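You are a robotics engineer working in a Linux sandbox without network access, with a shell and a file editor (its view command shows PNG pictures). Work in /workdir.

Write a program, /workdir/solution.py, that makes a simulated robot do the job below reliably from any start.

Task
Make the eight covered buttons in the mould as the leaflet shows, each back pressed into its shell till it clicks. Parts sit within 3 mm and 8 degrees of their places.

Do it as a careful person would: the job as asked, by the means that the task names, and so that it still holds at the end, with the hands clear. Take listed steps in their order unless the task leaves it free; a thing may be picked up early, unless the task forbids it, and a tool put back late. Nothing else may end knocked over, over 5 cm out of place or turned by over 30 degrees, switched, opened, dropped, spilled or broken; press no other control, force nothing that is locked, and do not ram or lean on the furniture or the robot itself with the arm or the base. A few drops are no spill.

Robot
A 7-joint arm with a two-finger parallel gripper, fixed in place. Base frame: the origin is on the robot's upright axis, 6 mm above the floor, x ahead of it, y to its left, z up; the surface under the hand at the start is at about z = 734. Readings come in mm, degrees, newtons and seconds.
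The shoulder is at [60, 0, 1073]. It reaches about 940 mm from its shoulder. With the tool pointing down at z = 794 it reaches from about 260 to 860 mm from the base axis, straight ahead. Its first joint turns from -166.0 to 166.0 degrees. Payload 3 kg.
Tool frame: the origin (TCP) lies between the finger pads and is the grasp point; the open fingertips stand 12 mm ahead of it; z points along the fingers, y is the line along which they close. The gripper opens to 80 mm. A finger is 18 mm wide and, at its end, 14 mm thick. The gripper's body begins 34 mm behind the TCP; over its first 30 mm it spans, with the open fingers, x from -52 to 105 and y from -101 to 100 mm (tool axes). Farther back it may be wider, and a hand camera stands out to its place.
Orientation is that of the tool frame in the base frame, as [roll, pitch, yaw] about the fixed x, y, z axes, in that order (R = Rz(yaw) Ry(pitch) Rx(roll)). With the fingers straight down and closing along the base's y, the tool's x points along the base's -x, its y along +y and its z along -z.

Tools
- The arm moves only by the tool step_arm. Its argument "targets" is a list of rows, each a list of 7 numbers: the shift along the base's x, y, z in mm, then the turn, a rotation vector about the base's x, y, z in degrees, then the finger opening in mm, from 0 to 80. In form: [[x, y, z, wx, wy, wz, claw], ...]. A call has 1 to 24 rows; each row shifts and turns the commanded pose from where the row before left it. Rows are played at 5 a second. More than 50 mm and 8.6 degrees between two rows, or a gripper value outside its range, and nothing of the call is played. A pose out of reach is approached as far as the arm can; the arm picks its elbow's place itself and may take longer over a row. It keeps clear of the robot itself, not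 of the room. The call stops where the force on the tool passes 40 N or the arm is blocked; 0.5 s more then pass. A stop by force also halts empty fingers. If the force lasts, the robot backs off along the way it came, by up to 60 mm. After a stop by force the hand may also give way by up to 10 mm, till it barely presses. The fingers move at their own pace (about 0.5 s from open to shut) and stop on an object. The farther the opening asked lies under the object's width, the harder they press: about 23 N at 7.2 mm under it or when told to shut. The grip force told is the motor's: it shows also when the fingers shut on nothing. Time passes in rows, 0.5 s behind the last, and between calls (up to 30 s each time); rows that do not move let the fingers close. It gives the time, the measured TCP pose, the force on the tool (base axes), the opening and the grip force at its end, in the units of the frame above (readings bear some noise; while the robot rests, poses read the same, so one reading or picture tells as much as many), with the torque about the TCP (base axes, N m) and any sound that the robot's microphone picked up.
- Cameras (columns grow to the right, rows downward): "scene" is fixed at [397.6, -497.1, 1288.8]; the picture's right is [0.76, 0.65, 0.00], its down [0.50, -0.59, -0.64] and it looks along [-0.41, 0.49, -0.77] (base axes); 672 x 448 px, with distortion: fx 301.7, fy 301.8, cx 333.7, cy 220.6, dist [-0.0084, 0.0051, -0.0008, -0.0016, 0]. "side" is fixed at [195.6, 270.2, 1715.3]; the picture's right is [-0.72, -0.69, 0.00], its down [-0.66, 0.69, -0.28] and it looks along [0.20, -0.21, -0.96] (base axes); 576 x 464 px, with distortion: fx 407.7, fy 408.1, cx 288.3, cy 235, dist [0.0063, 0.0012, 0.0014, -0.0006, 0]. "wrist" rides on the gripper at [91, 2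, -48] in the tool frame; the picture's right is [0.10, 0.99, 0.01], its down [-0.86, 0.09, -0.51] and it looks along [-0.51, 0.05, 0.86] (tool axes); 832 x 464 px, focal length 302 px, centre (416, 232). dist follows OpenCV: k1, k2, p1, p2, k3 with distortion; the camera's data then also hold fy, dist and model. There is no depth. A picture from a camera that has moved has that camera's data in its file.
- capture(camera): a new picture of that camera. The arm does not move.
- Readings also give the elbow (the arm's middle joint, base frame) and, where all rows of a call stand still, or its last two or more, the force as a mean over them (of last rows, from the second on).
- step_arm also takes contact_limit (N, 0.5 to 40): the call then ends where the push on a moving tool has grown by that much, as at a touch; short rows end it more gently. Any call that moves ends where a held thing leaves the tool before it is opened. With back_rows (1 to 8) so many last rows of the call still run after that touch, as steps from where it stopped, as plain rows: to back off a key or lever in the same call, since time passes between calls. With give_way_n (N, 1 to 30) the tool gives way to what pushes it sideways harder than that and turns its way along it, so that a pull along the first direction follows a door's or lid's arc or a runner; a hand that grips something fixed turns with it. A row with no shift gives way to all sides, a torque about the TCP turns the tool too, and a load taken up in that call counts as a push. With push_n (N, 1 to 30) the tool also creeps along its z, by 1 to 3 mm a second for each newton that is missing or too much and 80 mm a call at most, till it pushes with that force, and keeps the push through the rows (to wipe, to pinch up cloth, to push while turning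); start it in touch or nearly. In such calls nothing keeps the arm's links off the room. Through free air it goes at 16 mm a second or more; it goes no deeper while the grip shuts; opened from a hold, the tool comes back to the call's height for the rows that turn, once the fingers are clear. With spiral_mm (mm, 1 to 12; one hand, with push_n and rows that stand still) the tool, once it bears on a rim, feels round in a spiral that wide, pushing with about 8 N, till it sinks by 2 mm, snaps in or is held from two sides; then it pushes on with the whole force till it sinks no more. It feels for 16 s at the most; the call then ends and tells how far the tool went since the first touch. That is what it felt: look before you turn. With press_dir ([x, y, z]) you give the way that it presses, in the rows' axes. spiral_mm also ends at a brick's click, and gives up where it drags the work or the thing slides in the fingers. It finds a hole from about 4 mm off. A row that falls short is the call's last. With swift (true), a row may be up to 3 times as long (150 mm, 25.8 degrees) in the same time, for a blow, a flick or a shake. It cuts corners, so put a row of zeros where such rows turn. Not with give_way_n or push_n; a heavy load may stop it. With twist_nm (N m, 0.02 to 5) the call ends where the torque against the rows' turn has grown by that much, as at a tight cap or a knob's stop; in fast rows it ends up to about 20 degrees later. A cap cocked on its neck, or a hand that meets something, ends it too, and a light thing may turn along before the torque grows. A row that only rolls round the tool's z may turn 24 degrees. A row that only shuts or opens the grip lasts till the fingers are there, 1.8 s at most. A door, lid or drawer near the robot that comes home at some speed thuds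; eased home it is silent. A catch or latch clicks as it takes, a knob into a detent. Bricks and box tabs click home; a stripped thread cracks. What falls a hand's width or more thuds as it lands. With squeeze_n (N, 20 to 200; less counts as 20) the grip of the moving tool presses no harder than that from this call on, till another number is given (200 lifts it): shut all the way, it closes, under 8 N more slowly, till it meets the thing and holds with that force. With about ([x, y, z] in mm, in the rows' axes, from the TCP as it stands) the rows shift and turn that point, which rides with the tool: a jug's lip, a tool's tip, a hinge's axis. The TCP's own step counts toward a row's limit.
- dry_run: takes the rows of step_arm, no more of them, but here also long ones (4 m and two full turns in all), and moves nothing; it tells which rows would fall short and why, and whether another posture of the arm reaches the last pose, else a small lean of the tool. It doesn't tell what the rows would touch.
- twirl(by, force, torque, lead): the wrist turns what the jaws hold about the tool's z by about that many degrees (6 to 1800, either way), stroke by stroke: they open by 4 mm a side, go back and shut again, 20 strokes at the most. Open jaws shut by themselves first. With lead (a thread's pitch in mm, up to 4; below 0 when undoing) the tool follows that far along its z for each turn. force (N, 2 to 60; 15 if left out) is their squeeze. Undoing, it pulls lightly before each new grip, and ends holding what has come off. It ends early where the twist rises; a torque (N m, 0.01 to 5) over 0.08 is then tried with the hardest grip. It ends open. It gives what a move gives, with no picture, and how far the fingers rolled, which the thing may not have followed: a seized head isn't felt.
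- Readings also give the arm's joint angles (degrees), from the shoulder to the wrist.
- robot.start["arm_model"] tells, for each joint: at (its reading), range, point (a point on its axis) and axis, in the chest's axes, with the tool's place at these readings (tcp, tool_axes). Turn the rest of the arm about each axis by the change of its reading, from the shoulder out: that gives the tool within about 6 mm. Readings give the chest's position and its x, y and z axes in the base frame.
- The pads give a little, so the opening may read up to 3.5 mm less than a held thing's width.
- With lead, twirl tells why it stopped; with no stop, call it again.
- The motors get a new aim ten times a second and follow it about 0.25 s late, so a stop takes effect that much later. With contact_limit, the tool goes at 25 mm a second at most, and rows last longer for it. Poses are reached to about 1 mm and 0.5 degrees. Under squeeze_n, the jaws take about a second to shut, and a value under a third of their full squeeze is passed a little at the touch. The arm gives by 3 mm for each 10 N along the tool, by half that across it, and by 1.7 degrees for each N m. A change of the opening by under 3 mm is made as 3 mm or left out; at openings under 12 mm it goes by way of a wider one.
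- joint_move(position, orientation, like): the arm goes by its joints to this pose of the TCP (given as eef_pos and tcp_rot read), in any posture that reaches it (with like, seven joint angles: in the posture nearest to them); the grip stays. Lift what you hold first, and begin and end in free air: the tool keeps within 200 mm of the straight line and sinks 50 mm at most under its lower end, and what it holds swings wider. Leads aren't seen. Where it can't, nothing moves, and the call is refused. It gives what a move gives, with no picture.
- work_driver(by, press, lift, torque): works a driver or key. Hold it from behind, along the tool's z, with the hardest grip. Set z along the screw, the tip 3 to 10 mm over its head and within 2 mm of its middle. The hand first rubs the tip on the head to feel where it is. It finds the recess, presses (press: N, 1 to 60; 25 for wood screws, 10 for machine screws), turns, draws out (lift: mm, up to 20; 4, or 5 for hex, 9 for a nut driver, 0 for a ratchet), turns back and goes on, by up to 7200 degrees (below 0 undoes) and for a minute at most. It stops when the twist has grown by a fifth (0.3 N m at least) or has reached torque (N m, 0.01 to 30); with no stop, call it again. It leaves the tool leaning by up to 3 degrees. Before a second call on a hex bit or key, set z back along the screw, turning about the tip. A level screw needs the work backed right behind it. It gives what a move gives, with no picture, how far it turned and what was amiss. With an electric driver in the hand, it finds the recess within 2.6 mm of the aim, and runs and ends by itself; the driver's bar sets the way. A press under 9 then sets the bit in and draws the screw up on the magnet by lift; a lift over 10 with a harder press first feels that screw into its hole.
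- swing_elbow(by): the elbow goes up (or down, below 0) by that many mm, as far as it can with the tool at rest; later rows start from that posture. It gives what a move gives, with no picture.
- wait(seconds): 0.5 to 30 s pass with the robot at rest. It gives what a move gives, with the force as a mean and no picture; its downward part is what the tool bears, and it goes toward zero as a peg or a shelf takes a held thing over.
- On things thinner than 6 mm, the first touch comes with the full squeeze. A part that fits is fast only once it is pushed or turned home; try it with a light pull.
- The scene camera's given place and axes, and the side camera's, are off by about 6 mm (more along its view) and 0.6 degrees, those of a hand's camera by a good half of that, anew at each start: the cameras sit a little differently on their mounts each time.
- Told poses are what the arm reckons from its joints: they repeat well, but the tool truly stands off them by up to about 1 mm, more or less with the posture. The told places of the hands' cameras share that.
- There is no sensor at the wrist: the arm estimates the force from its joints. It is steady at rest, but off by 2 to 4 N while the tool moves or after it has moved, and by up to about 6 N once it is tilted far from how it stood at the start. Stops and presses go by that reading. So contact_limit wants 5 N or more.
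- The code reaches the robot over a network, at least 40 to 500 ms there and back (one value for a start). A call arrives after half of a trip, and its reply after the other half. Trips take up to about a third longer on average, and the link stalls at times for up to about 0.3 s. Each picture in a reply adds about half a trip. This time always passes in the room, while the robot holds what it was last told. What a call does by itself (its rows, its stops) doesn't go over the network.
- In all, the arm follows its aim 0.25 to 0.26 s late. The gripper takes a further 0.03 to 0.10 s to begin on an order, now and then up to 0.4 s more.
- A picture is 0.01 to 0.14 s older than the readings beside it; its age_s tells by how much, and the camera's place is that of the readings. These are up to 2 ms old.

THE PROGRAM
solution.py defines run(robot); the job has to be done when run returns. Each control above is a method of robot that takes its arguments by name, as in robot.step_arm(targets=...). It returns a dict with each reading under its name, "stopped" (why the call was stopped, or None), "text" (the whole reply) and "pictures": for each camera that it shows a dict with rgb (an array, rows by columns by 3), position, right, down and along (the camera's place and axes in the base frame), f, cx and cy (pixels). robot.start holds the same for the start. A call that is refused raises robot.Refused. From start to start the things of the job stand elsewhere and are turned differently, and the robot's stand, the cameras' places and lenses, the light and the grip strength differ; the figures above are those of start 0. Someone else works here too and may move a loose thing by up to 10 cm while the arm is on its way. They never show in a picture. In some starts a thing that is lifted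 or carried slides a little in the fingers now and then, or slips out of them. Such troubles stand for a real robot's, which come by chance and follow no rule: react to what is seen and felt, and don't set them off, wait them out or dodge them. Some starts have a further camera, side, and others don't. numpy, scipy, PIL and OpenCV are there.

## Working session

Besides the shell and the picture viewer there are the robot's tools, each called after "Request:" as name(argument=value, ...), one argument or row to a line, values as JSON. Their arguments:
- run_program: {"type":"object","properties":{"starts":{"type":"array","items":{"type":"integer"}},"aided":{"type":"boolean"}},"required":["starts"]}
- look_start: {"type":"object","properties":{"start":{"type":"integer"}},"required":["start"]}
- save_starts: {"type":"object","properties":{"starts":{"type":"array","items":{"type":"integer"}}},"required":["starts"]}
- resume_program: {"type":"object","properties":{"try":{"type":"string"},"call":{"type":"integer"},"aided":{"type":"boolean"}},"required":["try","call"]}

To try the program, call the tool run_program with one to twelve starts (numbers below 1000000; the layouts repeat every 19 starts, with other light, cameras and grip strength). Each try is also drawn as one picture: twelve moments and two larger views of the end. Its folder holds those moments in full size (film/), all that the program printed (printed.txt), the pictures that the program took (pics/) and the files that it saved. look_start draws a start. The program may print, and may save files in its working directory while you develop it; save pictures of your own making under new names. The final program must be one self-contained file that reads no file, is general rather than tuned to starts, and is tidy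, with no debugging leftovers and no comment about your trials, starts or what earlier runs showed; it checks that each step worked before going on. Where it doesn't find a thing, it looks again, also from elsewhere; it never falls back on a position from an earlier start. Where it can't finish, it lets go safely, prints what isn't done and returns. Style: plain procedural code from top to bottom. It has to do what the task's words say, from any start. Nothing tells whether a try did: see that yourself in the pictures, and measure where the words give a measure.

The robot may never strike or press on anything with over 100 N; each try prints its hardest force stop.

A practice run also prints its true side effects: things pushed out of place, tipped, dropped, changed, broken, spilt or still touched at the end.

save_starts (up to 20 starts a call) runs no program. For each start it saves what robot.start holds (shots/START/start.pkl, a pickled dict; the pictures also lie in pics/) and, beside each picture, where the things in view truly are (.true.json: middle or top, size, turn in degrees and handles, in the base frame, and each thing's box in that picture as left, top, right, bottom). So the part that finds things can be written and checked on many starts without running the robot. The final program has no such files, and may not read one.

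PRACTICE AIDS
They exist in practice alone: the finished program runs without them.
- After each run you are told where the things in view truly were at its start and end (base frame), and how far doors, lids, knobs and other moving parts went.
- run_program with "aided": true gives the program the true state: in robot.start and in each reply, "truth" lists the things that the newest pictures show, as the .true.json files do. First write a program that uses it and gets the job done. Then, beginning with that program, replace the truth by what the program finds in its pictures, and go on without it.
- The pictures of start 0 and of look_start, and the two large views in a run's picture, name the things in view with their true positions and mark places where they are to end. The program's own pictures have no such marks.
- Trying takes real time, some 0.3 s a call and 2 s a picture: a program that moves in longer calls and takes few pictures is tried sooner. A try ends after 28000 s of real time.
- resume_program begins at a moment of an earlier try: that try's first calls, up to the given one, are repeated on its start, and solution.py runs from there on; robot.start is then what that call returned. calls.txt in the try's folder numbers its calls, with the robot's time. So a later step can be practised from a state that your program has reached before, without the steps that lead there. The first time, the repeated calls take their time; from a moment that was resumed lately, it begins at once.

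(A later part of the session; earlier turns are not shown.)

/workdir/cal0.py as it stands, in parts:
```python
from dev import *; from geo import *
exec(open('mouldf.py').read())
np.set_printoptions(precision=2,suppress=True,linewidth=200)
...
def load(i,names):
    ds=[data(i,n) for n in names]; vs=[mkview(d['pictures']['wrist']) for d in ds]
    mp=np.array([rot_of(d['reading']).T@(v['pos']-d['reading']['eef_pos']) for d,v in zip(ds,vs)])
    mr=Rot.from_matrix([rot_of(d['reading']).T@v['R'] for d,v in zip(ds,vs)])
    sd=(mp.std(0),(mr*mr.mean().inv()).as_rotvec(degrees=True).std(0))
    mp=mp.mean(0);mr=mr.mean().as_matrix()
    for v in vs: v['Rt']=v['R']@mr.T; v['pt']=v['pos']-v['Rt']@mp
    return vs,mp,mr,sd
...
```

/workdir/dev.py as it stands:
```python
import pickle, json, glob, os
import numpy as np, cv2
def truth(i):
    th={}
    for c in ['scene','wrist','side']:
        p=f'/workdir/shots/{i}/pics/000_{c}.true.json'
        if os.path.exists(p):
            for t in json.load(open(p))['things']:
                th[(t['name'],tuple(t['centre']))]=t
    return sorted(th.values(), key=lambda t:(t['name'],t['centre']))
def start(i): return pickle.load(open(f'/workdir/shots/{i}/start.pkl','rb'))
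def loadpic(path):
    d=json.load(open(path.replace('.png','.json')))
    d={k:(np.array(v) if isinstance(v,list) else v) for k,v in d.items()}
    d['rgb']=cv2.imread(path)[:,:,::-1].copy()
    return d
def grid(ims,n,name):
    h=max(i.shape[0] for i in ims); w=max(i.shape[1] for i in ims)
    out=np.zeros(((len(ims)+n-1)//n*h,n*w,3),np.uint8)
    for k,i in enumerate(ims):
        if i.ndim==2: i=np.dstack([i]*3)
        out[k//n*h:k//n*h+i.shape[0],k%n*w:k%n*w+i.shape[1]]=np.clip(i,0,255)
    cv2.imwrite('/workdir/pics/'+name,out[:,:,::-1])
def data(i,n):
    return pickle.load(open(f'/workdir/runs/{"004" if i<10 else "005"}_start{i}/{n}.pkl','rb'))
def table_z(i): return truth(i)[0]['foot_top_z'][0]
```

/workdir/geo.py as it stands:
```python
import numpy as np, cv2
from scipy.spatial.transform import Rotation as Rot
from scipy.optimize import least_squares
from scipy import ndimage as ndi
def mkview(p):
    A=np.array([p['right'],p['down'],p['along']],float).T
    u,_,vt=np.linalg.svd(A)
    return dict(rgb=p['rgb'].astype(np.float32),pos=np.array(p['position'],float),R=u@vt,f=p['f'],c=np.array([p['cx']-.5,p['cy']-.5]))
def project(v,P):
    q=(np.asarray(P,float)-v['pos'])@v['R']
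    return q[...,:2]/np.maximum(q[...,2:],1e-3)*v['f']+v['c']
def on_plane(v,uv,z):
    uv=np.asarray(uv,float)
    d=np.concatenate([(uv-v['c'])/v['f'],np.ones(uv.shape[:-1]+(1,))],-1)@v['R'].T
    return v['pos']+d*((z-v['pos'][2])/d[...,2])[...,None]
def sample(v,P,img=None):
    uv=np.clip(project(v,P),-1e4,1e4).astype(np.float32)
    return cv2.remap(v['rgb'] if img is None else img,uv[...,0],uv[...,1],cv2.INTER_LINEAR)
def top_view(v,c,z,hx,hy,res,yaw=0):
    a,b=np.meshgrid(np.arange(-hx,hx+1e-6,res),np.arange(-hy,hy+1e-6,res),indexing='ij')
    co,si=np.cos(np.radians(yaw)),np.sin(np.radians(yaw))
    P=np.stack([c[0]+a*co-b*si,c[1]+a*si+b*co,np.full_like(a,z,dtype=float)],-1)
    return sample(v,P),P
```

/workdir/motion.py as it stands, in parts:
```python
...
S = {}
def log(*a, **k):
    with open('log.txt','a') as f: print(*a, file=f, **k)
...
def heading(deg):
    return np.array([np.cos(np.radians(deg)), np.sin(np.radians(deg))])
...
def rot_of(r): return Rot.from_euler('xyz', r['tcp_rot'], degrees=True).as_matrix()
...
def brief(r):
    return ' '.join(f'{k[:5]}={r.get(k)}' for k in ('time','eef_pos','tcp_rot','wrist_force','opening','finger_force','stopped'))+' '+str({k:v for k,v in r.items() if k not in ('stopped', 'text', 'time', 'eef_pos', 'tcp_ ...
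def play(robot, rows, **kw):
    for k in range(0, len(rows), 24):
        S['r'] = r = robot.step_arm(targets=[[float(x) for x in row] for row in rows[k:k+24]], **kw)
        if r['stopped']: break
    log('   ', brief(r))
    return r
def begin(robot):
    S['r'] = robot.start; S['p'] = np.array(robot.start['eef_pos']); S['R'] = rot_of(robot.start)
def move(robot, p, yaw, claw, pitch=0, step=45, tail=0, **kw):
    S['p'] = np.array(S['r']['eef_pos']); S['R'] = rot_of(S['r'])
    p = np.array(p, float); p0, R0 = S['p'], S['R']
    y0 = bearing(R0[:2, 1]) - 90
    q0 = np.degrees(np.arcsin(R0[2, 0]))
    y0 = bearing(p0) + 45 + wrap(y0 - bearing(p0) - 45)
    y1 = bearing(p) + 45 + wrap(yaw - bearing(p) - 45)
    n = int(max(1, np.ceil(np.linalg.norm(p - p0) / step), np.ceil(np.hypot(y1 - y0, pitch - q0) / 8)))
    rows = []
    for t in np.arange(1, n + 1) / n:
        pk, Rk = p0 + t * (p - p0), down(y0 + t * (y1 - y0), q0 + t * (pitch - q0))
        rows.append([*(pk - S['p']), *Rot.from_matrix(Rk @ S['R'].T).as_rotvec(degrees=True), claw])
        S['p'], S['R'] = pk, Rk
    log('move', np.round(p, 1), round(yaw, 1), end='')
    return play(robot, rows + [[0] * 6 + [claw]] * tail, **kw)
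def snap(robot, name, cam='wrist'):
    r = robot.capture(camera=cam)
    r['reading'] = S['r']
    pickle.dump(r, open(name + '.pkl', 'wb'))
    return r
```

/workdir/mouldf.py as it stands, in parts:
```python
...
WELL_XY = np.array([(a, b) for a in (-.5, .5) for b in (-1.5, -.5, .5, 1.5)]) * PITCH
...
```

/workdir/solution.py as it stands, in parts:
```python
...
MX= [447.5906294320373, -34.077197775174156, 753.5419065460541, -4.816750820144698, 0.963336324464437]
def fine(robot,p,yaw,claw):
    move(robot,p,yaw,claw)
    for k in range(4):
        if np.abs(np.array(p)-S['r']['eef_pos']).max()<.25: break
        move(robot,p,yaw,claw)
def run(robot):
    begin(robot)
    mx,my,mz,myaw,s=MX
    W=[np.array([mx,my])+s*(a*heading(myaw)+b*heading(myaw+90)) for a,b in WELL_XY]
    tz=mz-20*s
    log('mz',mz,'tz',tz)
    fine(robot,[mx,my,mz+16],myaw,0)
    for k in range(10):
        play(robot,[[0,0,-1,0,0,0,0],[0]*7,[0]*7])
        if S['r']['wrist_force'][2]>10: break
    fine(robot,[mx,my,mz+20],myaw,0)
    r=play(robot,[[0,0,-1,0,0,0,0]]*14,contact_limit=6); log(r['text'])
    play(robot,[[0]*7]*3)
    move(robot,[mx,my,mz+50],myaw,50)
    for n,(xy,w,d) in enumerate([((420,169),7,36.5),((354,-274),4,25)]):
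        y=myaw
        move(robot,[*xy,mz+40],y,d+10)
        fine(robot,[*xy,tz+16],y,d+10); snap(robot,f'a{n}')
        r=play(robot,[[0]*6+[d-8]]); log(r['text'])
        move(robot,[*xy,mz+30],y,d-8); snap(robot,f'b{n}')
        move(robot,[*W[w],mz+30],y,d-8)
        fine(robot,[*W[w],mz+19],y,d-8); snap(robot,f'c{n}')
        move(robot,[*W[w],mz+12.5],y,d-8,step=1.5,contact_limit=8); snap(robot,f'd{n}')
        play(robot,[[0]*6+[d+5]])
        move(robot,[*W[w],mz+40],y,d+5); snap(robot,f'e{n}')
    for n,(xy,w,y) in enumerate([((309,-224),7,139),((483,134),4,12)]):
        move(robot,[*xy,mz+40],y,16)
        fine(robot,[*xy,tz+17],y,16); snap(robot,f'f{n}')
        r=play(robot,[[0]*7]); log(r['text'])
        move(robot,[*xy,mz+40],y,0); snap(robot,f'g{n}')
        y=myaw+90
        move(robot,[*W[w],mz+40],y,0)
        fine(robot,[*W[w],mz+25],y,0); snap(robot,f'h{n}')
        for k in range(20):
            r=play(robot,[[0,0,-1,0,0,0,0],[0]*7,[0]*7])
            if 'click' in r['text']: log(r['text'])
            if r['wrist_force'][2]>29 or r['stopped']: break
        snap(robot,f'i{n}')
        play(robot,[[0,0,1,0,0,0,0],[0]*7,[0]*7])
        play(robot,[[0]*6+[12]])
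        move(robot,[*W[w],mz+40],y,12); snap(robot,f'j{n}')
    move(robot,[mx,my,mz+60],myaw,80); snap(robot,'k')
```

```bash
cd /workdir; grep -v -E '^(time:|eef_pos:|tcp_rot:|wrist_force:|ft_torque:|opening:|finger_force:|joint|elbow|chest)' runs/006_start0/log.txt | sed -E 's/tcp_r=\[[^]]*\]//; s/stopp=None//; s/\{\}//; s/time=[0-9.]+//; s/eef_p=//; s/wrist=/F/; s/openi=/o/; s/finge=/g/; s/,//g; s/ +/ /g'
python -c "
from dev import *
def L(n): return pickle.load(open(f'runs/006_start0/{n}.pkl','rb'))['pictures']['wrist']['rgb']
grid([cv2.resize(L(n+k)[300:464,290:490],None,fx=2,fy=2,interpolation=cv2.INTER_CUBIC) for g in ('abcde','fghij') for k in '01' for n in g],5,'t.png')
"
```

```text
mz 753.5419065460541 tz 734.2751800567653
move [447.6 -34.1 769.5] -4.8 [448.2 -34.2 769.5] F[-1.1 -0.2 -0.2] o0.0 g17.9 
move [447.6 -34.1 769.5] -4.8 [447.3 -34.4 769.4] F[-1.9 1.1 -0.2] o0.0 g18.6 
move [447.6 -34.1 769.5] -4.8 [447.2 -34.3 769.4] F[-2.7 0.0 -0.8] o0.0 g18.4 
move [447.6 -34.1 769.5] -4.8 [448.0 -33.9 769.4] F[-1.4 0.1 -0.5] o0.0 g18.0 
move [447.6 -34.1 769.5] -4.8 [447.5 -33.7 769.8] F[-0.5 0.6 -0.7] o0.0 g18.1 
 [447.5 -33.9 768.7] F[0.0 -0.4 -1.8] o0.0 g18.7 {'mean force': [-0.08 -0.34 -1.82]}
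 [447.7 -33.9 767.4] F[-0.1 1.2 -1.0] o0.0 g18.3 {'mean force': [-0.04 0.96 -1.15]}
 [447.5 -34.1 766.5] F[-1.0 0.3 -0.8] o0.0 g17.8 {'mean force': [-0.85 0.26 -0.74]}
 [447.5 -34.2 766.1] F[-1.1 0.3 0.2] o0.0 g18.0 {'mean force': [-1.54 0.33 0.72]}
 [447.5 -34.2 766.1] F[-1.4 0.4 1.6] o0.0 g18.3 {'mean force': [-1.42 0.44 1.49]}
 [447.5 -34.2 766.1] F[-2.2 0.3 4.3] o0.0 g18.2 {'mean force': [-2.25 0.45 4.22]}
 [447.5 -34.1 766.1] F[-3.1 0.3 7.0] o0.0 g18.4 {'mean force': [-3.14 0.36 7.08]}
 [447.5 -34.1 766.1] F[-4.0 0.4 10.0] o0.0 g18.2 {'mean force': [-4.04 0.39 9.97]}
 [447.5 -34.1 766.1] F[-4.8 0.4 12.8] o0.0 g18.0 {'mean force': [-4.81 0.43 12.84]}
move [447.6 -34.1 773.5] -4.8 [447.6 -33.9 768.0] F[-1.4 1.3 -0.7] o0.0 g18.4 
move [447.6 -34.1 773.5] -4.8 [447.5 -34.0 773.3] F[-2.9 1.3 -0.9] o0.0 g18.3 
 [447.7 -34.7 766.3] F[-1.5 0.7 0.3] o0.0 g18.2 stopp=stopped in row 10: the force on the tool changed by as much as was asked; the commanded pose now lies on the row's line as far along as the tool got {'stopped in row 10': "the force on the tool changed by as much as was asked; the commanded pose now lies on the row's line as far along as the tool got"}
stopped in row 10: the force on the tool changed by as much as was asked; the commanded pose now lies on the row's line as far along as the tool got
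 [447.7 -34.7 766.3] F[-1.5 0.7 0.5] o0.0 g17.5 {'mean force': [-1.42 0.71 0.51]}
move [447.6 -34.1 803.5] -4.8 [446.7 -33.7 803.7] F[-1.7 1.1 -1.4] o49.9 g0.1 
move [420. 169. 793.5] -4.8 [420.7 169.3 793.2] F[-1.2 -0.6 0.4] o46.9 g0.0 
move [420. 169. 750.3] -4.8 [420.3 168.9 750.6] F[-0.3 1.0 -1.6] o46.9 g0.1 
move [420. 169. 750.3] -4.8 [419.6 168.3 750.5] F[-0.6 0.7 -0.7] o46.9 g0.1 
move [420. 169. 750.3] -4.8 [420.3 169.3 750.3] F[-1.1 0.0 -1.0] o46.9 g0.0 
move [420. 169. 750.3] -4.8 [420.3 169.3 750.4] F[-2.0 0.9 -2.2] o46.9 g0.0 
move [420. 169. 750.3] -4.8 [419.3 168.7 750.5] F[-1.3 1.7 -1.2] o46.9 g0.0 
 [419.1 168.7 750.3] F[-1.3 1.3 -1.4] o33.6 g13.9 {'mean force': [-1.34 1.35 -1.4]}
mean force: [-1.34 1.35 -1.4]
move [420. 169. 783.5] -4.8 [419.9 169.0 782.8] F[-1.5 1.0 -1.1] o33.6 g13.6 
move [482.5 47.1 783.5] -4.8 [482.5 48.1 783.9] F[-1.8 -0.1 0.1] o33.6 g13.6 
move [482.5 47.1 772.5] -4.8 [483.1 45.9 772.5] F[-2.2 1.4 -0.5] o33.6 g13.7 
move [482.5 47.1 772.5] -4.8 [482.4 47.3 772.7] F[-2.0 0.7 -1.6] o33.6 g13.3 
move [482.5 47.1 766. ] -4.8 [482.4 46.8 766.5] F[-1.2 0.0 -0.5] o33.6 g13.3 stopp=stopped in row 5: the force on the tool passed its limit at 40 N (the readings are from after the stop); the commanded pose is now the measured one {'stops so far': '1 the hardest at 40 N' 'stopped in row 5': 'the force on the tool passed its limit at 40 N (the readings are from after the stop); the commanded pose is now the measured one'}
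 [482.6 46.9 766.2] F[-1.3 0.1 0.5] o41.5 g0.0 {'mean force': [-1.26 0.06 0.4] 'stops so far': '1 the hardest at 40 N'}
move [482.5 47.1 793.5] -4.8 [481.7 46.8 793.3] F[-0.7 1.1 -2.1] o41.5 g0.0 {'stops so far': '1 the hardest at 40 N'}
move [ 354. -274. 793.5] -4.8 [353.5 -274.3 793.0] F[-0.3 0.4 -0.2] o34.6 g0.2 {'stops so far': '1 the hardest at 40 N'}
move [ 354. -274. 750.3] -4.8 [354.7 -273.7 751.8] F[-1.3 0.6 -0.5] o34.6 g0.0 {'stops so far': '1 the hardest at 40 N'}
move [ 354. -274. 750.3] -4.8 [354.8 -273.5 749.4] F[-1.9 0.7 0.3] o34.6 g0.0 {'stops so far': '1 the hardest at 40 N'}
move [ 354. -274. 750.3] -4.8 [353.6 -274.6 750.6] F[-1.8 1.1 -0.1] o34.6 g0.1 {'stops so far': '1 the hardest at 40 N'}
move [ 354. -274. 750.3] -4.8 [354.1 -273.9 750.6] F[-1.7 0.0 -0.1] o34.6 g0.0 {'stops so far': '1 the hardest at 40 N'}
move [ 354. -274. 750.3] -4.8 [354.1 -273.9 749.2] F[-2.3 0.2 -0.7] o34.6 g0.1 {'stops so far': '1 the hardest at 40 N'}
 [354.3 -274.0 749.3] F[-2.1 0.1 -0.7] o22.6 g17.1 {'mean force': [-2.17 0.12 -0.66] 'stops so far': '1 the hardest at 40 N'}
mean force: [-2.17 0.12 -0.66]
stops so far: 1 the hardest at 40 N
move [ 354. -274. 783.5] -4.8 [352.9 -273.1 783.7] F[-1.8 0.3 -1.2] o22.6 g17.6 {'stops so far': '1 the hardest at 40 N'}
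move [ 468.4 -119.9 783.5] -4.8 [469.4 -121.0 783.8] F[-1.3 -0.1 -0.2] o22.6 g17.6 {'stops so far': '1 the hardest at 40 N'}
move [ 468.4 -119.9 772.5] -4.8 [468.0 -119.0 772.5] F[-0.8 -0.4 -1.4] o22.6 g17.6 {'stops so far': '1 the hardest at 40 N'}
move [ 468.4 -119.9 772.5] -4.8 [467.8 -120.6 772.8] F[-2.1 0.5 0.1] o22.6 g17.3 {'stops so far': '1 the hardest at 40 N'}
move [ 468.4 -119.9 772.5] -4.8 [468.3 -119.9 772.7] F[-1.7 0.6 0.3] o22.6 g17.5 {'stops so far': '1 the hardest at 40 N'}
move [ 468.4 -119.9 766. ] -4.8 [468.7 -119.3 766.4] F[-0.4 1.6 0.7] o22.5 g17.6 {'stops so far': '1 the hardest at 40 N'}
 [468.7 -119.2 766.4] F[-1.4 1.9 2.1] o29.2 g0.0 {'mean force': [-1.13 1.97 1.95] 'stops so far': '1 the hardest at 40 N'}
move [ 468.4 -119.9 793.5] -4.8 [468.6 -120.7 793.1] F[-1.6 0.5 -0.2] o29.5 g0.1 {'stops so far': '1 the hardest at 40 N'}
move [ 309. -224. 793.5] 139 [308.2 -222.9 792.6] F[-1.4 0.7 -1.7] o15.4 g0.0 {'stops so far': '1 the hardest at 40 N'}
move [ 309. -224. 751.3] 139 [309.5 -224.8 751.5] F[-0.5 -0.6 -1.4] o15.4 g0.1 {'stops so far': '1 the hardest at 40 N'}
move [ 309. -224. 751.3] 139 [308.4 -223.5 751.9] F[-0.9 0.2 -1.0] o15.4 g0.2 {'stops so far': '1 the hardest at 40 N'}
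move [ 309. -224. 751.3] 139 [309.0 -223.9 750.8] F[-2.3 0.7 -1.4] o15.4 g0.1 {'stops so far': '1 the hardest at 40 N'}
move [ 309. -224. 751.3] 139 [309.0 -224.0 750.8] F[-2.6 1.1 -0.7] o15.4 g0.0 {'stops so far': '1 the hardest at 40 N'}
move [ 309. -224. 751.3] 139 [308.9 -224.1 751.9] F[-1.4 0.3 -1.1] o15.4 g0.0 {'stops so far': '1 the hardest at 40 N'}
 [309.0 -223.9 752.0] F[-1.2 0.5 -1.1] o3.1 g23.5 {'mean force': [-1.24 0.47 -1.03] 'stops so far': '1 the hardest at 40 N'}
mean force: [-1.24 0.47 -1.03]
stops so far: 1 the hardest at 40 N
move [ 309. -224. 793.5] 139 [308.8 -224.3 793.6] F[-1.7 0.9 -2.5] o3.1 g22.8 {'stops so far': '1 the hardest at 40 N'}
move [482.5 47.1 793.5] 85.2 [482.3 46.8 792.9] F[-1.9 0.0 -1.0] o3.1 g22.8 {'stops so far': '1 the hardest at 40 N'}
move [482.5 47.1 778.5] 85.2 [482.4 46.7 779.1] F[-2.4 1.2 -0.7] o3.1 g23.0 {'stops so far': '1 the hardest at 40 N'}
move [482.5 47.1 778.5] 85.2 [482.4 47.8 778.0] F[-0.9 1.2 -1.2] o3.1 g22.1 {'stops so far': '1 the hardest at 40 N'}
move [482.5 47.1 778.5] 85.2 [482.8 47.5 778.5] F[-1.3 0.8 -0.9] o3.1 g22.4 {'stops so far': '1 the hardest at 40 N'}
move [482.5 47.1 778.5] 85.2 [482.9 47.1 778.3] F[-2.6 -0.6 -0.2] o3.1 g22.6 {'stops so far': '1 the hardest at 40 N'}
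move [482.5 47.1 778.5] 85.2 [482.2 46.9 778.7] F[-1.6 0.6 -1.3] o3.1 g23.2 {'stops so far': '1 the hardest at 40 N'}
 [482.2 46.8 778.6] F[-1.6 0.7 -1.3] o3.1 g23.5 {'mean force': [-1.57 0.64 -1.22] 'stops so far': '1 the hardest at 40 N'}
 [482.1 46.6 776.9] F[-1.0 0.0 -0.9] o3.1 g23.1 {'mean force': [-1.01 0.65 -1.74] 'stops so far': '1 the hardest at 40 N'}
 [482.1 46.8 775.5] F[-1.9 1.2 0.7] o3.1 g22.8 {'mean force': [-1.61 1.08 0.0] 'stops so far': '1 the hardest at 40 N'}
 [482.2 47.0 774.3] F[-1.1 0.5 0.2] o3.1 g23.3 {'mean force': [-1.27 0.83 0.39] 'stops so far': '1 the hardest at 40 N'}
 [482.0 46.7 773.4] F[-1.7 0.2 -0.4] o3.1 g23.9 {'mean force': [-1.6 0.33 -0.09] 'stops so far': '1 the hardest at 40 N'}
 [482.2 46.7 773.3] F[-2.4 0.7 1.9] o3.1 g23.0 {'mean force': [-2.48 0.65 1.77] 'stops so far': '1 the hardest at 40 N'}
 [482.2 46.7 773.3] F[-2.4 0.8 1.7] o3.1 g22.6 {'mean force': [-2.42 0.83 1.86] 'stops so far': '1 the hardest at 40 N'}
 [482.4 46.7 773.2] F[-3.2 0.9 5.0] o3.1 g23.1 {'mean force': [-3.28 0.89 5.1] 'stops so far': '1 the hardest at 40 N'}
 [482.9 46.7 773.2] F[-3.9 0.8 8.1] o3.1 g23.2 {'mean force': [-4.12 0.78 8.08] 'stops so far': '1 the hardest at 40 N'}
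 [483.1 46.8 773.1] F[-4.8 0.6 11.1] o3.1 g23.2 {'mean force': [-4.91 0.55 10.85] 'stops so far': '1 the hardest at 40 N'}
 [483.0 47.0 773.1] F[-2.7 -0.2 12.7] o3.1 g23.1 {'mean force': [-2.58 -0.31 12.75] 'stops so far': '1 the hardest at 40 N'}
 [482.7 46.9 772.0] F[-4.5 0.1 14.0] o3.1 g23.4 {'mean force': [-4.8 0.09 14.05] 'heard': 'snap' 'stops so far': '1 the hardest at 40 N'}
 [482.9 46.9 771.9] F[-5.8 -1.0 16.4] o3.1 g23.0 {'mean force': [-6.36 -1.01 16.92] 'stops so far': '1 the hardest at 40 N'}
 [482.9 47.0 771.9] F[-3.9 -1.4 18.9] o3.1 g23.6 {'mean force': [-3.87 -1.38 18.98] 'stops so far': '1 the hardest at 40 N'}
 [483.0 47.0 771.8] F[-6.3 0.3 22.3] o3.1 g23.0 {'mean force': [-6.28 0.31 22.37] 'stops so far': '1 the hardest at 40 N'}
 [483.0 47.0 771.5] F[-6.8 0.1 24.4] o3.1 g22.4 {'mean force': [-6.86 0.15 24.34] 'stops so far': '1 the hardest at 40 N'}
 [482.8 47.0 771.5] F[-5.7 -1.3 27.1] o3.1 g22.3 {'mean force': [-5.7 -1.38 27.07] 'stops so far': '1 the hardest at 40 N'}
 [482.9 47.0 771.5] F[-7.4 0.1 28.4] o3.1 g23.2 {'mean force': [-7.48 0.25 28.46] 'stops so far': '1 the hardest at 40 N'}
 [482.9 46.9 771.5] F[-8.1 0.2 31.3] o3.1 g23.1 {'mean force': [-8.21 0.19 31.28] 'stops so far': '1 the hardest at 40 N'}
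 [482.9 46.9 771.5] F[-8.2 0.2 31.3] o3.1 g22.7 {'mean force': [-8.22 0.15 31.28] 'stops so far': '1 the hardest at 40 N'}
 [482.6 47.0 771.6] F[-0.9 0.0 -0.6] o12.2 g0.2 {'mean force': [-1.34 0.28 0.18] 'stops so far': '1 the hardest at 40 N'}
move [482.5 47.1 793.5] 85.2 [481.9 46.4 782.6] F[-1.5 0.1 -1.0] o12.2 g0.1 {'stops so far': '1 the hardest at 40 N'}
move [483. 134. 793.5] 12 [483.2 135.0 793.9] F[-1.5 0.2 -0.3] o16.2 g0.0 {'stops so far': '1 the hardest at 40 N'}
move [483. 134. 751.3] 12 [483.6 134.2 751.6] F[-2.1 1.8 0.4] o16.2 g0.0 {'stops so far': '1 the hardest at 40 N'}
move [483. 134. 751.3] 12 [483.1 134.0 751.2] F[-1.0 1.0 0.1] o16.2 g0.2 {'stops so far': '1 the hardest at 40 N'}
 [482.1 133.8 751.2] F[-2.3 0.9 -0.2] o3.1 g23.2 {'mean force': [-1.76 0.98 -0.4] 'stops so far': '1 the hardest at 40 N'}
mean force: [-1.76 0.98 -0.4]
stops so far: 1 the hardest at 40 N
move [483. 134. 793.5] 12 [483.1 133.5 792.9] F[-2.8 0.4 -3.0] o3.1 g23.3 {'stops so far': '1 the hardest at 40 N'}
move [ 468.4 -119.9 793.5] 85.2 [468.4 -118.0 793.5] F[-1.7 1.4 -2.5] o3.1 g22.9 {'stops so far': '1 the hardest at 40 N'}
move [ 468.4 -119.9 778.5] 85.2 [468.7 -120.9 779.4] F[-1.5 0.8 -0.7] o3.1 g23.5 {'stops so far': '1 the hardest at 40 N'}
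move [ 468.4 -119.9 778.5] 85.2 [467.7 -120.0 778.4] F[-2.5 1.6 0.3] o3.1 g23.0 {'stops so far': '1 the hardest at 40 N'}
move [ 468.4 -119.9 778.5] 85.2 [468.5 -119.7 778.2] F[-2.0 0.9 -1.1] o3.1 g23.1 {'stops so far': '1 the hardest at 40 N'}
move [ 468.4 -119.9 778.5] 85.2 [468.3 -119.7 778.3] F[-1.5 0.2 -1.0] o3.1 g22.7 {'stops so far': '1 the hardest at 40 N'}
 [468.5 -120.0 777.6] F[-0.1 0.5 -0.9] o3.1 g22.5 {'mean force': [-0.17 0.57 -0.91] 'stops so far': '1 the hardest at 40 N'}
 [468.2 -119.9 776.5] F[-1.3 1.3 0.3] o3.1 g23.4 {'mean force': [-1.16 1.17 0.17] 'stops so far': '1 the hardest at 40 N'}
 [468.4 -119.8 775.5] F[-2.3 0.8 0.6] o3.1 g23.4 {'mean force': [-2.3 0.76 0.6] 'stops so far': '1 the hardest at 40 N'}
 [468.5 -120.1 774.6] F[-2.3 0.6 -1.3] o3.1 g23.3 {'mean force': [-2.24 0.45 -1.32] 'stops so far': '1 the hardest at 40 N'}
 [468.6 -120.3 773.6] F[-1.3 0.7 -0.5] o3.1 g22.7 {'mean force': [-1.31 0.74 -0.58] 'stops so far': '1 the hardest at 40 N'}
 [468.6 -120.4 772.6] F[-0.9 0.6 -0.3] o3.1 g23.0 {'mean force': [-0.94 0.6 -0.39] 'stops so far': '1 the hardest at 40 N'}
 [468.7 -120.6 772.3] F[-0.9 0.2 1.7] o3.1 g23.0 {'mean force': [-1.33 0.33 1.75] 'stops so far': '1 the hardest at 40 N'}
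 [468.8 -120.7 772.2] F[-1.6 0.8 5.4] o3.1 g23.2 {'mean force': [-1.82 0.85 5.52] 'stops so far': '1 the hardest at 40 N'}
 [468.8 -120.6 772.2] F[-1.5 -0.3 7.8] o3.1 g23.9 {'mean force': [-1.36 -0.21 7.86] 'stops so far': '1 the hardest at 40 N'}
 [468.9 -120.6 772.1] F[-1.8 -0.2 10.5] o3.1 g22.8 {'mean force': [-1.93 -0.12 10.63] 'stops so far': '1 the hardest at 40 N'}
 [469.1 -120.6 772.1] F[-2.5 0.0 13.3] o3.1 g22.8 {'mean force': [-2.58 0.08 13.42] 'stops so far': '1 the hardest at 40 N'}
 [468.7 -121.1 771.3] F[-4.9 -1.6 13.9] o3.1 g22.9 {'mean force': [-4.7 -1.38 13.97] 'heard': 'snap' 'stops so far': '1 the hardest at 40 N'}
 [468.8 -121.1 771.3] F[-4.7 -1.7 13.8] o3.1 g23.0 {'mean force': [-4.69 -1.68 13.73] 'stops so far': '1 the hardest at 40 N'}
 [468.9 -121.1 771.3] F[-5.5 -0.2 19.3] o3.1 g22.7 {'mean force': [-5.45 -0.24 18.84] 'stops so far': '1 the hardest at 40 N'}
 [469.0 -121.2 771.3] F[-6.1 -0.1 22.1] o3.1 g23.1 {'mean force': [-6.24 -0.05 21.94] 'stops so far': '1 the hardest at 40 N'}
 [469.1 -121.2 771.3] F[-6.0 -0.3 21.9] o3.1 g23.5 {'mean force': [-6.07 -0.24 21.98] 'stops so far': '1 the hardest at 40 N'}
 [469.2 -121.3 771.3] F[-7.0 -0.1 24.8] o3.1 g23.1 {'mean force': [-7.07 0.06 24.9] 'stops so far': '1 the hardest at 40 N'}
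 [469.4 -121.2 771.1] F[-7.7 0.2 27.7] o3.1 g23.3 {'mean force': [-7.82 0.28 27.72] 'stops so far': '1 the hardest at 40 N'}
 [469.4 -121.2 771.1] F[-7.1 -1.3 29.8] o3.1 g23.3 {'mean force': [-7.18 -1.25 29.8] 'stops so far': '1 the hardest at 40 N'}
 [469.4 -121.3 771.1] F[-7.2 -1.4 29.7] o3.1 g22.7 {'mean force': [-7.16 -1.35 29.75] 'stops so far': '1 the hardest at 40 N'}
 [469.2 -121.1 771.2] F[-0.7 0.9 -0.7] o12.2 g0.2 {'mean force': [-1.03 0.99 -0.09] 'stops so far': '1 the hardest at 40 N'}
move [ 468.4 -119.9 793.5] 85.2 [467.0 -118.8 783.0] F[-1.2 0.6 -2.4] o12.2 g0.0 {'stops so far': '1 the hardest at 40 N'}
move [447.6 -34.1 813.5] -4.8 [448.5 -33.4 812.8] F[-1.0 0.5 -0.6] o79.5 g0.0 {'stops so far': '1 the hardest at 40 N'}
```

View /workdir/pics/t.png

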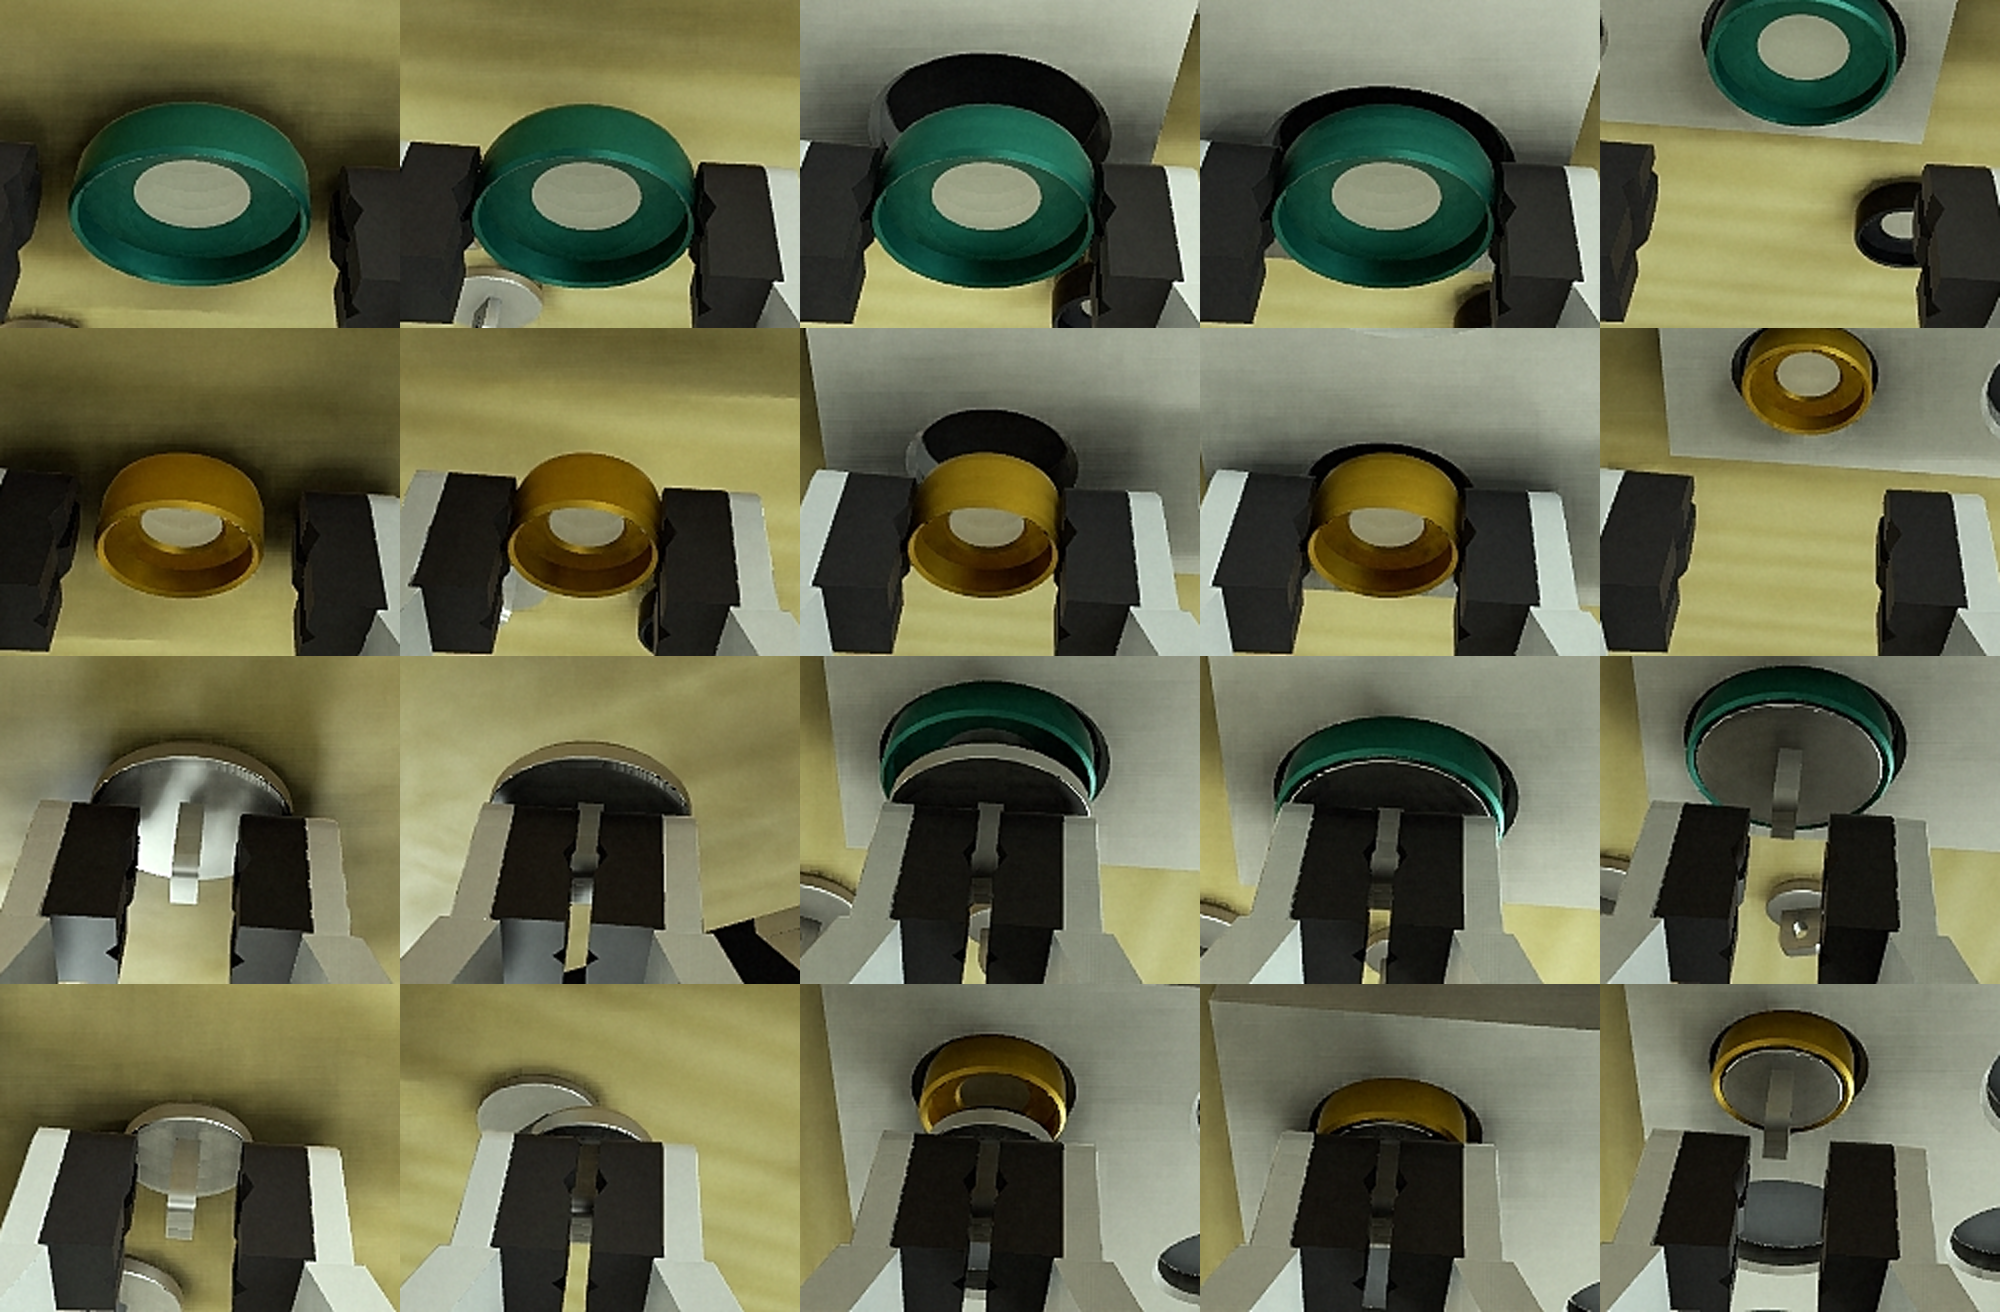

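```bash
cd /workdir; cat > t2.py <<'EOF'
from cal0 import *
C=pickle.load(open('cal0.pkl','rb'))
_told={}
def calview(i,pic):
    if i not in _told: _told[i]=load(i,['s0','c0','c1','c2','c3','c4'])[1:3]
    mp0,mr0=_told[i]; x,mp,mr=C[i]
    v=mkview(pic); Rt=v['R']@mr0.T; pt=v['pos']-Rt@mp0
    return dict(v,pos=pt+Rt@mp,R=Rt@mr,Rt=Rt,pt=pt)
def L(run,n): return calview(0,pickle.load(open(f'runs/{run}_start0/{n}.pkl','rb'))['pictures']['wrist'])
if __name__=='__main__':
    s=C[0][0][10]; tz=C[0][0][8]-20*s
    a=np.linspace(0,2*np.pi,60)
    def show(v,c,circles,box=None):
        c=np.array(c,float); u=project(v,c+[0,0,5]); k=5 if np.linalg.norm(v['pos']-c)<135 else 5
        M=np.array([[k,0,330-k*u[0]],[0,k,260-k*u[1]]])
        im=cv2.warpAffine(v['rgb'],M,(660,520),flags=cv2.INTER_CUBIC); im=np.clip(im,0,255)**.7*255**.3
        for r,h in circles:
            for p in project(v,c+s*np.c_[r*np.cos(a),r*np.sin(a),a*0+h]): cv2.circle(im,tuple(np.round(M@np.r_[p,1]).astype(int)),1,(255,0,0),-1)
        if box is not None:
            R=Rot.from_euler('z',box,degrees=True).as_matrix()
            for p in project(v,c+s*np.array([(x,y,z) for x in (-6,6) for y in (-2,2) for z in (3,14.5)])@R.T): cv2.circle(im,tuple(np.round(M@np.r_[p,1]).astype(int)),2,(0,0,255),-1)
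        return im
    from scipy.optimize import minimize
    def fit(v,c,circles):
        g=np.log(v['rgb']+15); gm=np.sqrt(sum(ndi.gaussian_gradient_magnitude(g[...,k],1)**2 for k in range(3)))
        def f(x): return -sum(np.sqrt(ndi.map_coordinates(gm,project(v,np.r_[x,c[2]]+s*np.c_[r*np.cos(a),r*np.sin(a),a*0+h]).T[::-1],order=1)).sum() for r,h in circles)
        best=min((minimize(f,np.array(c[:2])+d,method='Nelder-Mead',options=dict(initial_simplex=np.array(c[:2])+d+np.array([[0,0],[.5,0],[0,.5]]))) for d in np.array([[0,0],[1,0],[0,1],[-1,0],[0,-1]])),key=lambda r:r.fun)
        print(best.x); return np.r_[best.x,c[2]]
    def shell(R): return [(R,1),(R,10.5),(R-1.6,10.7),(R-1.6,7),(R/2,7),(R/2,5.5)]
    def back(R): return [(R,.2),(R,2.8)]
    ims=[]
    for n,c,ci,b in [('j',(420,169),shell(19),None),('j',(377,240),shell(16),None),('h',(354,-274),shell(13),None),('h',(309,-224),back(17),-41),('i',(309,-224),back(17),-41),('i',(310,-131),back(14),88)]:
        v=L('002',n); ims.append(show(v,fit(v,(*c,tz),ci),ci,b))
    grid(ims,3,'t.png')
    v=L('002','a')
    ims=[]
    for i in (0,13):
        m=C[i][0]
        for n in ('s0','s1','s2','leaf'):
            v=calview(i,data(i,n)['pictures']['wrist']); ims.append(v)
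    sift=cv2.SIFT_create(contrastThreshold=.01)
    for i in (0,5,13,15):
        m=C[i][0]; Rm=Rot.from_euler('z',m[9],degrees=True).as_matrix(); o=np.r_[m[6:8],m[8]-20*m[10]]
        vs=[calview(i,data(i,n)['pictures']['wrist']) for n in ('s0','s1','s2','leaf','c3','c0','c1')]
        F=[sift.detectAndCompute(v['rgb'].mean(2).astype(np.uint8),None) for v in vs]; pts=[]
        for p in range(7):
          for q in range(p):
            for m1,m2 in cv2.BFMatcher().knnMatch(F[p][1],F[q][1],k=2):
                if m1.distance<.7*m2.distance:
                    d=[on_plane(vs[k],F[k][0][j].pt,vs[k]['pos'][2]-1)-vs[k]['pos'] for k,j in ((p,m1.queryIdx),(q,m1.trainIdx))]
                    t,res,*_=np.linalg.lstsq(np.c_[d[0],-d[1]],vs[q]['pos']-vs[p]['pos'],rcond=None)
                    if len(res) and res[0]<1 and t[0]>0: pts.append((vs[p]['pos']+t[0]*d[0]-o)@Rm)
        pts=np.array(pts); l=pts[(pts[:,0]>170)&(abs(pts[:,1])<230)&(pts[:,2]>10)&(pts[:,0]<450)]
        r=least_squares(lambda x:l[:,0]-x[0]-x[1]*l[:,1]-x[2]*l[:,2],[200,0,.5],loss='cauchy').x
        print(i,'leaflet',r,len(l),l[:,2].max(),'cushion',np.sort(pts[(pts[:,1]>340)&(pts[:,1]<520)&(abs(pts[:,0])<130),2])[-6:],'cones',np.sort(pts[(pts[:,1]<-380)&(pts[:,1]>-600)&(pts[:,0]<250),2])[-4:])
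EOF
python t2.py
```

```text
[421.2  169.11]
[378.59 240.77]
[ 353.09 -274.7 ]
[ 309.44 -223.33]
[ 309.92 -225.01]
[ 311.66 -131.07]
0 leaflet [217.32  -0.05   0.57] 6 43.44660283980294 cushion [-3.63  2.03  2.33] cones []
5 leaflet [171.83   0.09   0.59] 69 87.53332424547125 cushion [] cones [18.46]
13 leaflet [148.03   0.09   0.59] 98 112.61596624285869 cushion [-9.5   0.19  1.63] cones []
15 leaflet [150.18  -0.01   0.57] 128 92.95226434608787 cushion [2.61] cones []
```

View /workdir/pics/t.png

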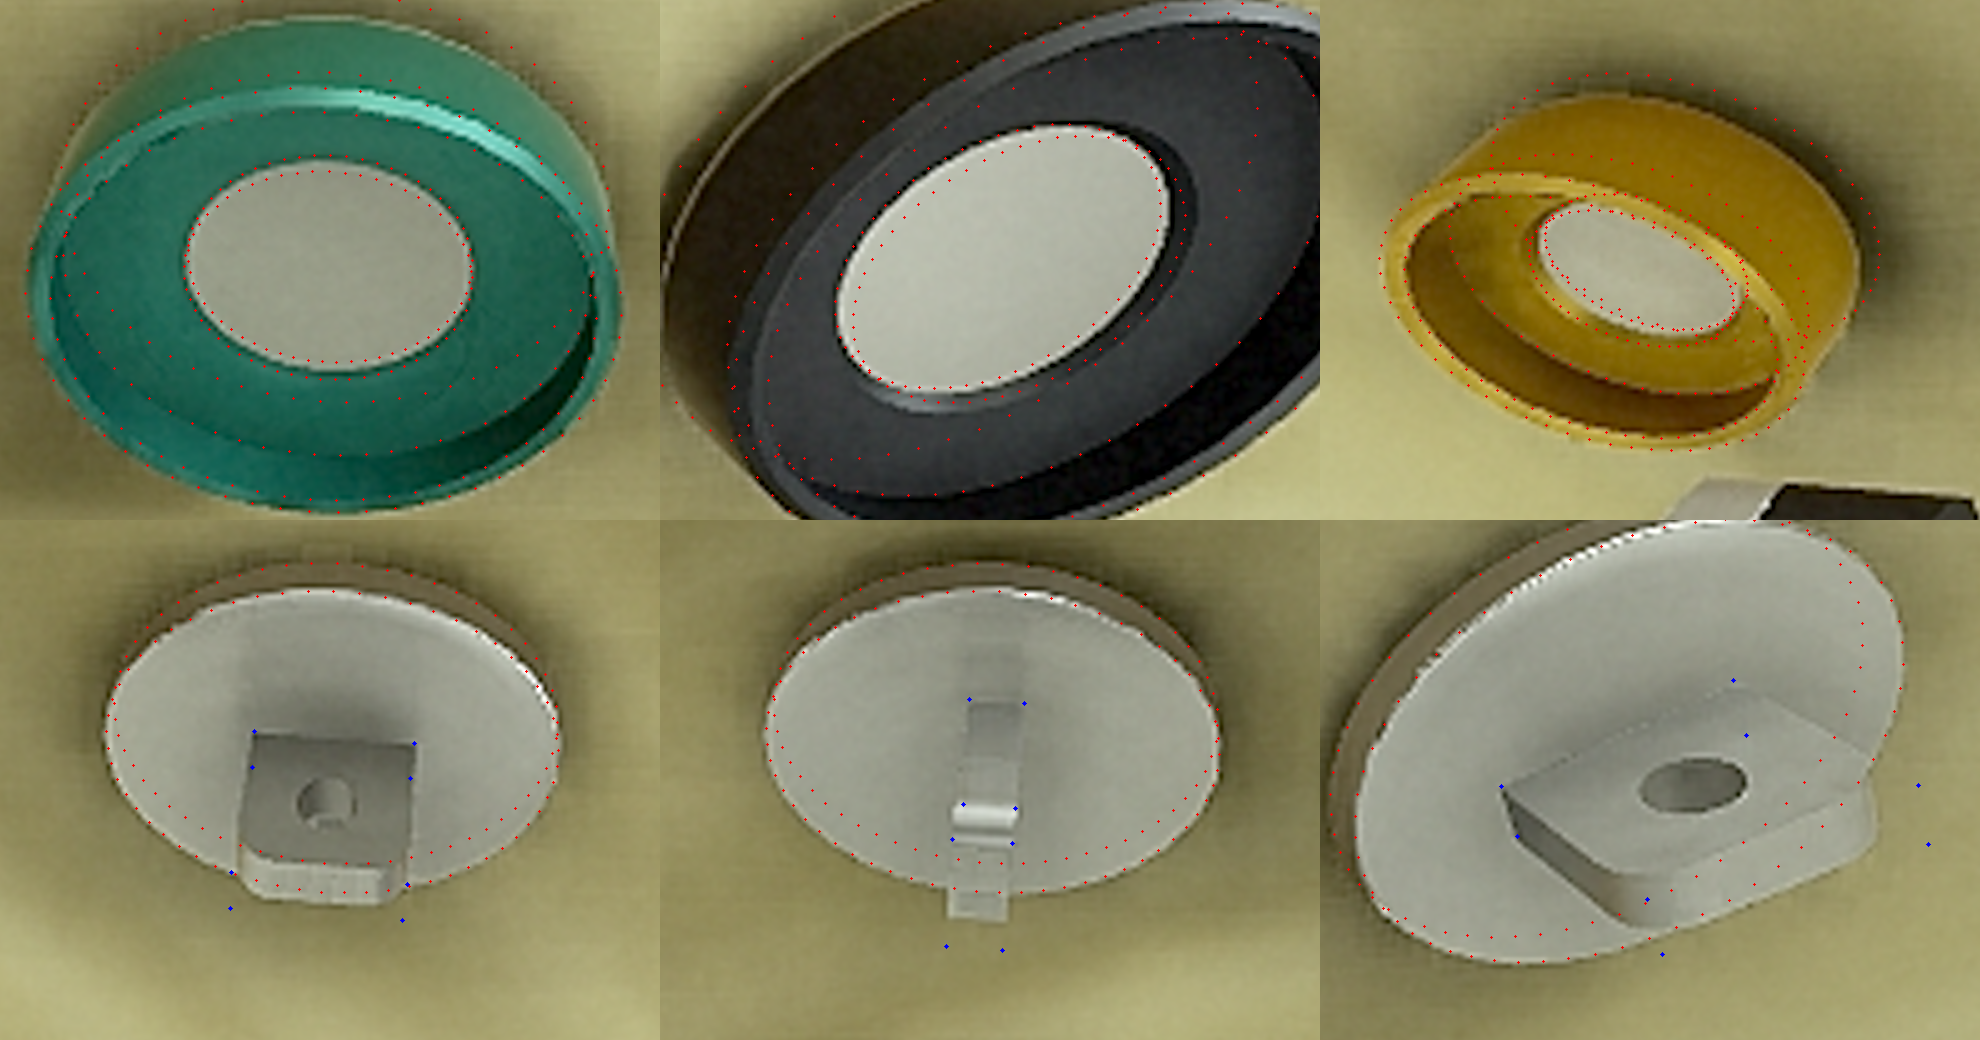

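```bash
cd /workdir; python - <<'EOF'
s=open('motion.py').read()
s=s.replace("    S['p'] = np.array(S['r']['eef_pos']); S['R'] = rot_of(S['r'])\n    p = np","    p = np")
s=s.replace("""        rows.append([*(pk - S['p']), *Rot.from_matrix(Rk @ S['R'].T).as_rotvec(degrees=True), claw])
        S['p'], S['R'] = pk, Rk""","""        row = np.round([*(pk - S['p']), *Rot.from_matrix(Rk @ S['R'].T).as_rotvec(degrees=True), claw], 1)
        rows.append(row)
        S['p'], S['R'] = S['p'] + row[:3], Rot.from_rotvec(row[3:6], degrees=True).as_matrix() @ S['R']""")
s=s.replace("    log('   ', brief(r))","    log('  e', np.round(r['eef_pos']-S['p'],1), r['wrist_force'][2], r.get('heard',''), r['stopped'] or '')\n    if r['stopped']: S['p']=np.array(r['eef_pos'])")
s=s.replace("log('move', np.round(p, 1), round(yaw, 1), end='')","log('z', np.round(p[2], 1), n, end='')")
open('motion.py','w').write(s)
r=open('solution.py').read(); r=r[r.index('MX='):r.index('def fine')]
open('solution.py','w').write(open('geo.py').read()+open('mouldf.py').read()+s+r+'''
def run(robot):
    begin(robot)
    mx,my,mz,myaw,s=MX
    mz+=.5
    W=[np.array([mx,my])+s*(a*heading(myaw)+b*heading(myaw+90)) for a,b in WELL_XY]
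    tz=mz-20*s
    move(robot,[380,300,mz+80],60,80); snap(robot,'p0')
    move(robot,[460,290,mz+80],90,80); snap(robot,'p1')
    move(robot,[400,-290,mz+100],-80,80); snap(robot,'p2')
    move(robot,[520,-290,mz+100],-90,80); snap(robot,'p3')
    log(robot.dry_run(targets=[[400,0,0,0,0,0,80],[-400,0,0,0,0,0,80],[0,0,0,0,0,-100,80]]))
    log(robot.dry_run(targets=[[40,0,0,0,0,0,80]]))
    log(robot.dry_run(targets=[[0,290,0,0,0,90,80],[-310,0,-100,0,0,0,80]]))
    for n,(xy,w,d,off) in enumerate([((420,169),7,36.5,(1.5,0)),((354,-274),4,25,(0,1.5)),((343,293),5,36.5,(0,2.5)),((536,-267),2,25,(2.5,0)),((456,-250),1,31,(-3.5,0)),((377,240),3,31,(0,0))]):
        y=myaw; t=W[w]+off
        move(robot,[*xy,mz+40],y,d+10)
        move(robot,[*xy,tz+16.5],y,d+10,step=15)
        play(robot,[[0]*6+[d-12]]); log(S['r']['opening'],S['r']['finger_force'])
        move(robot,[*xy,mz+30],y,d-12)
        move(robot,[*t,mz+30],y,d-12)
        move(robot,[*t,mz+18],y,d-12,step=6)
        move(robot,[*t,mz+13],y,d-12,step=1,tail=2)
        play(robot,[[0]*6+[d+5]])
        move(robot,[*t,mz+40],y,d+5); snap(robot,f'e{n}')
    for n,(xy,w,y,off) in enumerate([((309,-224),7,139,(1,0)),((483,134),4,12,(0,1)),((538,130),5,-30,(0,1.6)),((528,220),2,-12,(1.6,0)),((307,181),1,59,(-2.2,0)),((444,-304),3,55,(0,0))]):
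        t=W[w]+off
        move(robot,[*xy,mz+40],y,20)
        move(robot,[*xy,tz+17],y,20,step=15); snap(robot,f'f{n}')
        r=play(robot,[[0]*7]); log(S['r']['opening'],S['r']['finger_force'])
        move(robot,[*xy,mz+40],y,0)
        y=myaw+(90 if n<5 else 0)
        move(robot,[*t,mz+40],y,0)
        move(robot,[*t,mz+24],y,0,step=6); snap(robot,f'h{n}')
        for k in range(5):
            r=move(robot,[*t,mz+18-2*k],y,0,step=1,tail=2)
            if r.get('heard') or r['wrist_force'][2]>26 or r['stopped']: break
        snap(robot,f'i{n}')
        move(robot,r['eef_pos'],y,0,step=3)
        play(robot,[[0]*6+[20]])
        move(robot,[*W[w],mz+40],y,20); snap(robot,f'j{n}')
    move(robot,[mx,my,mz+60],myaw,80); snap(robot,'k')
''')
EOF
```

```text
(no output)
```

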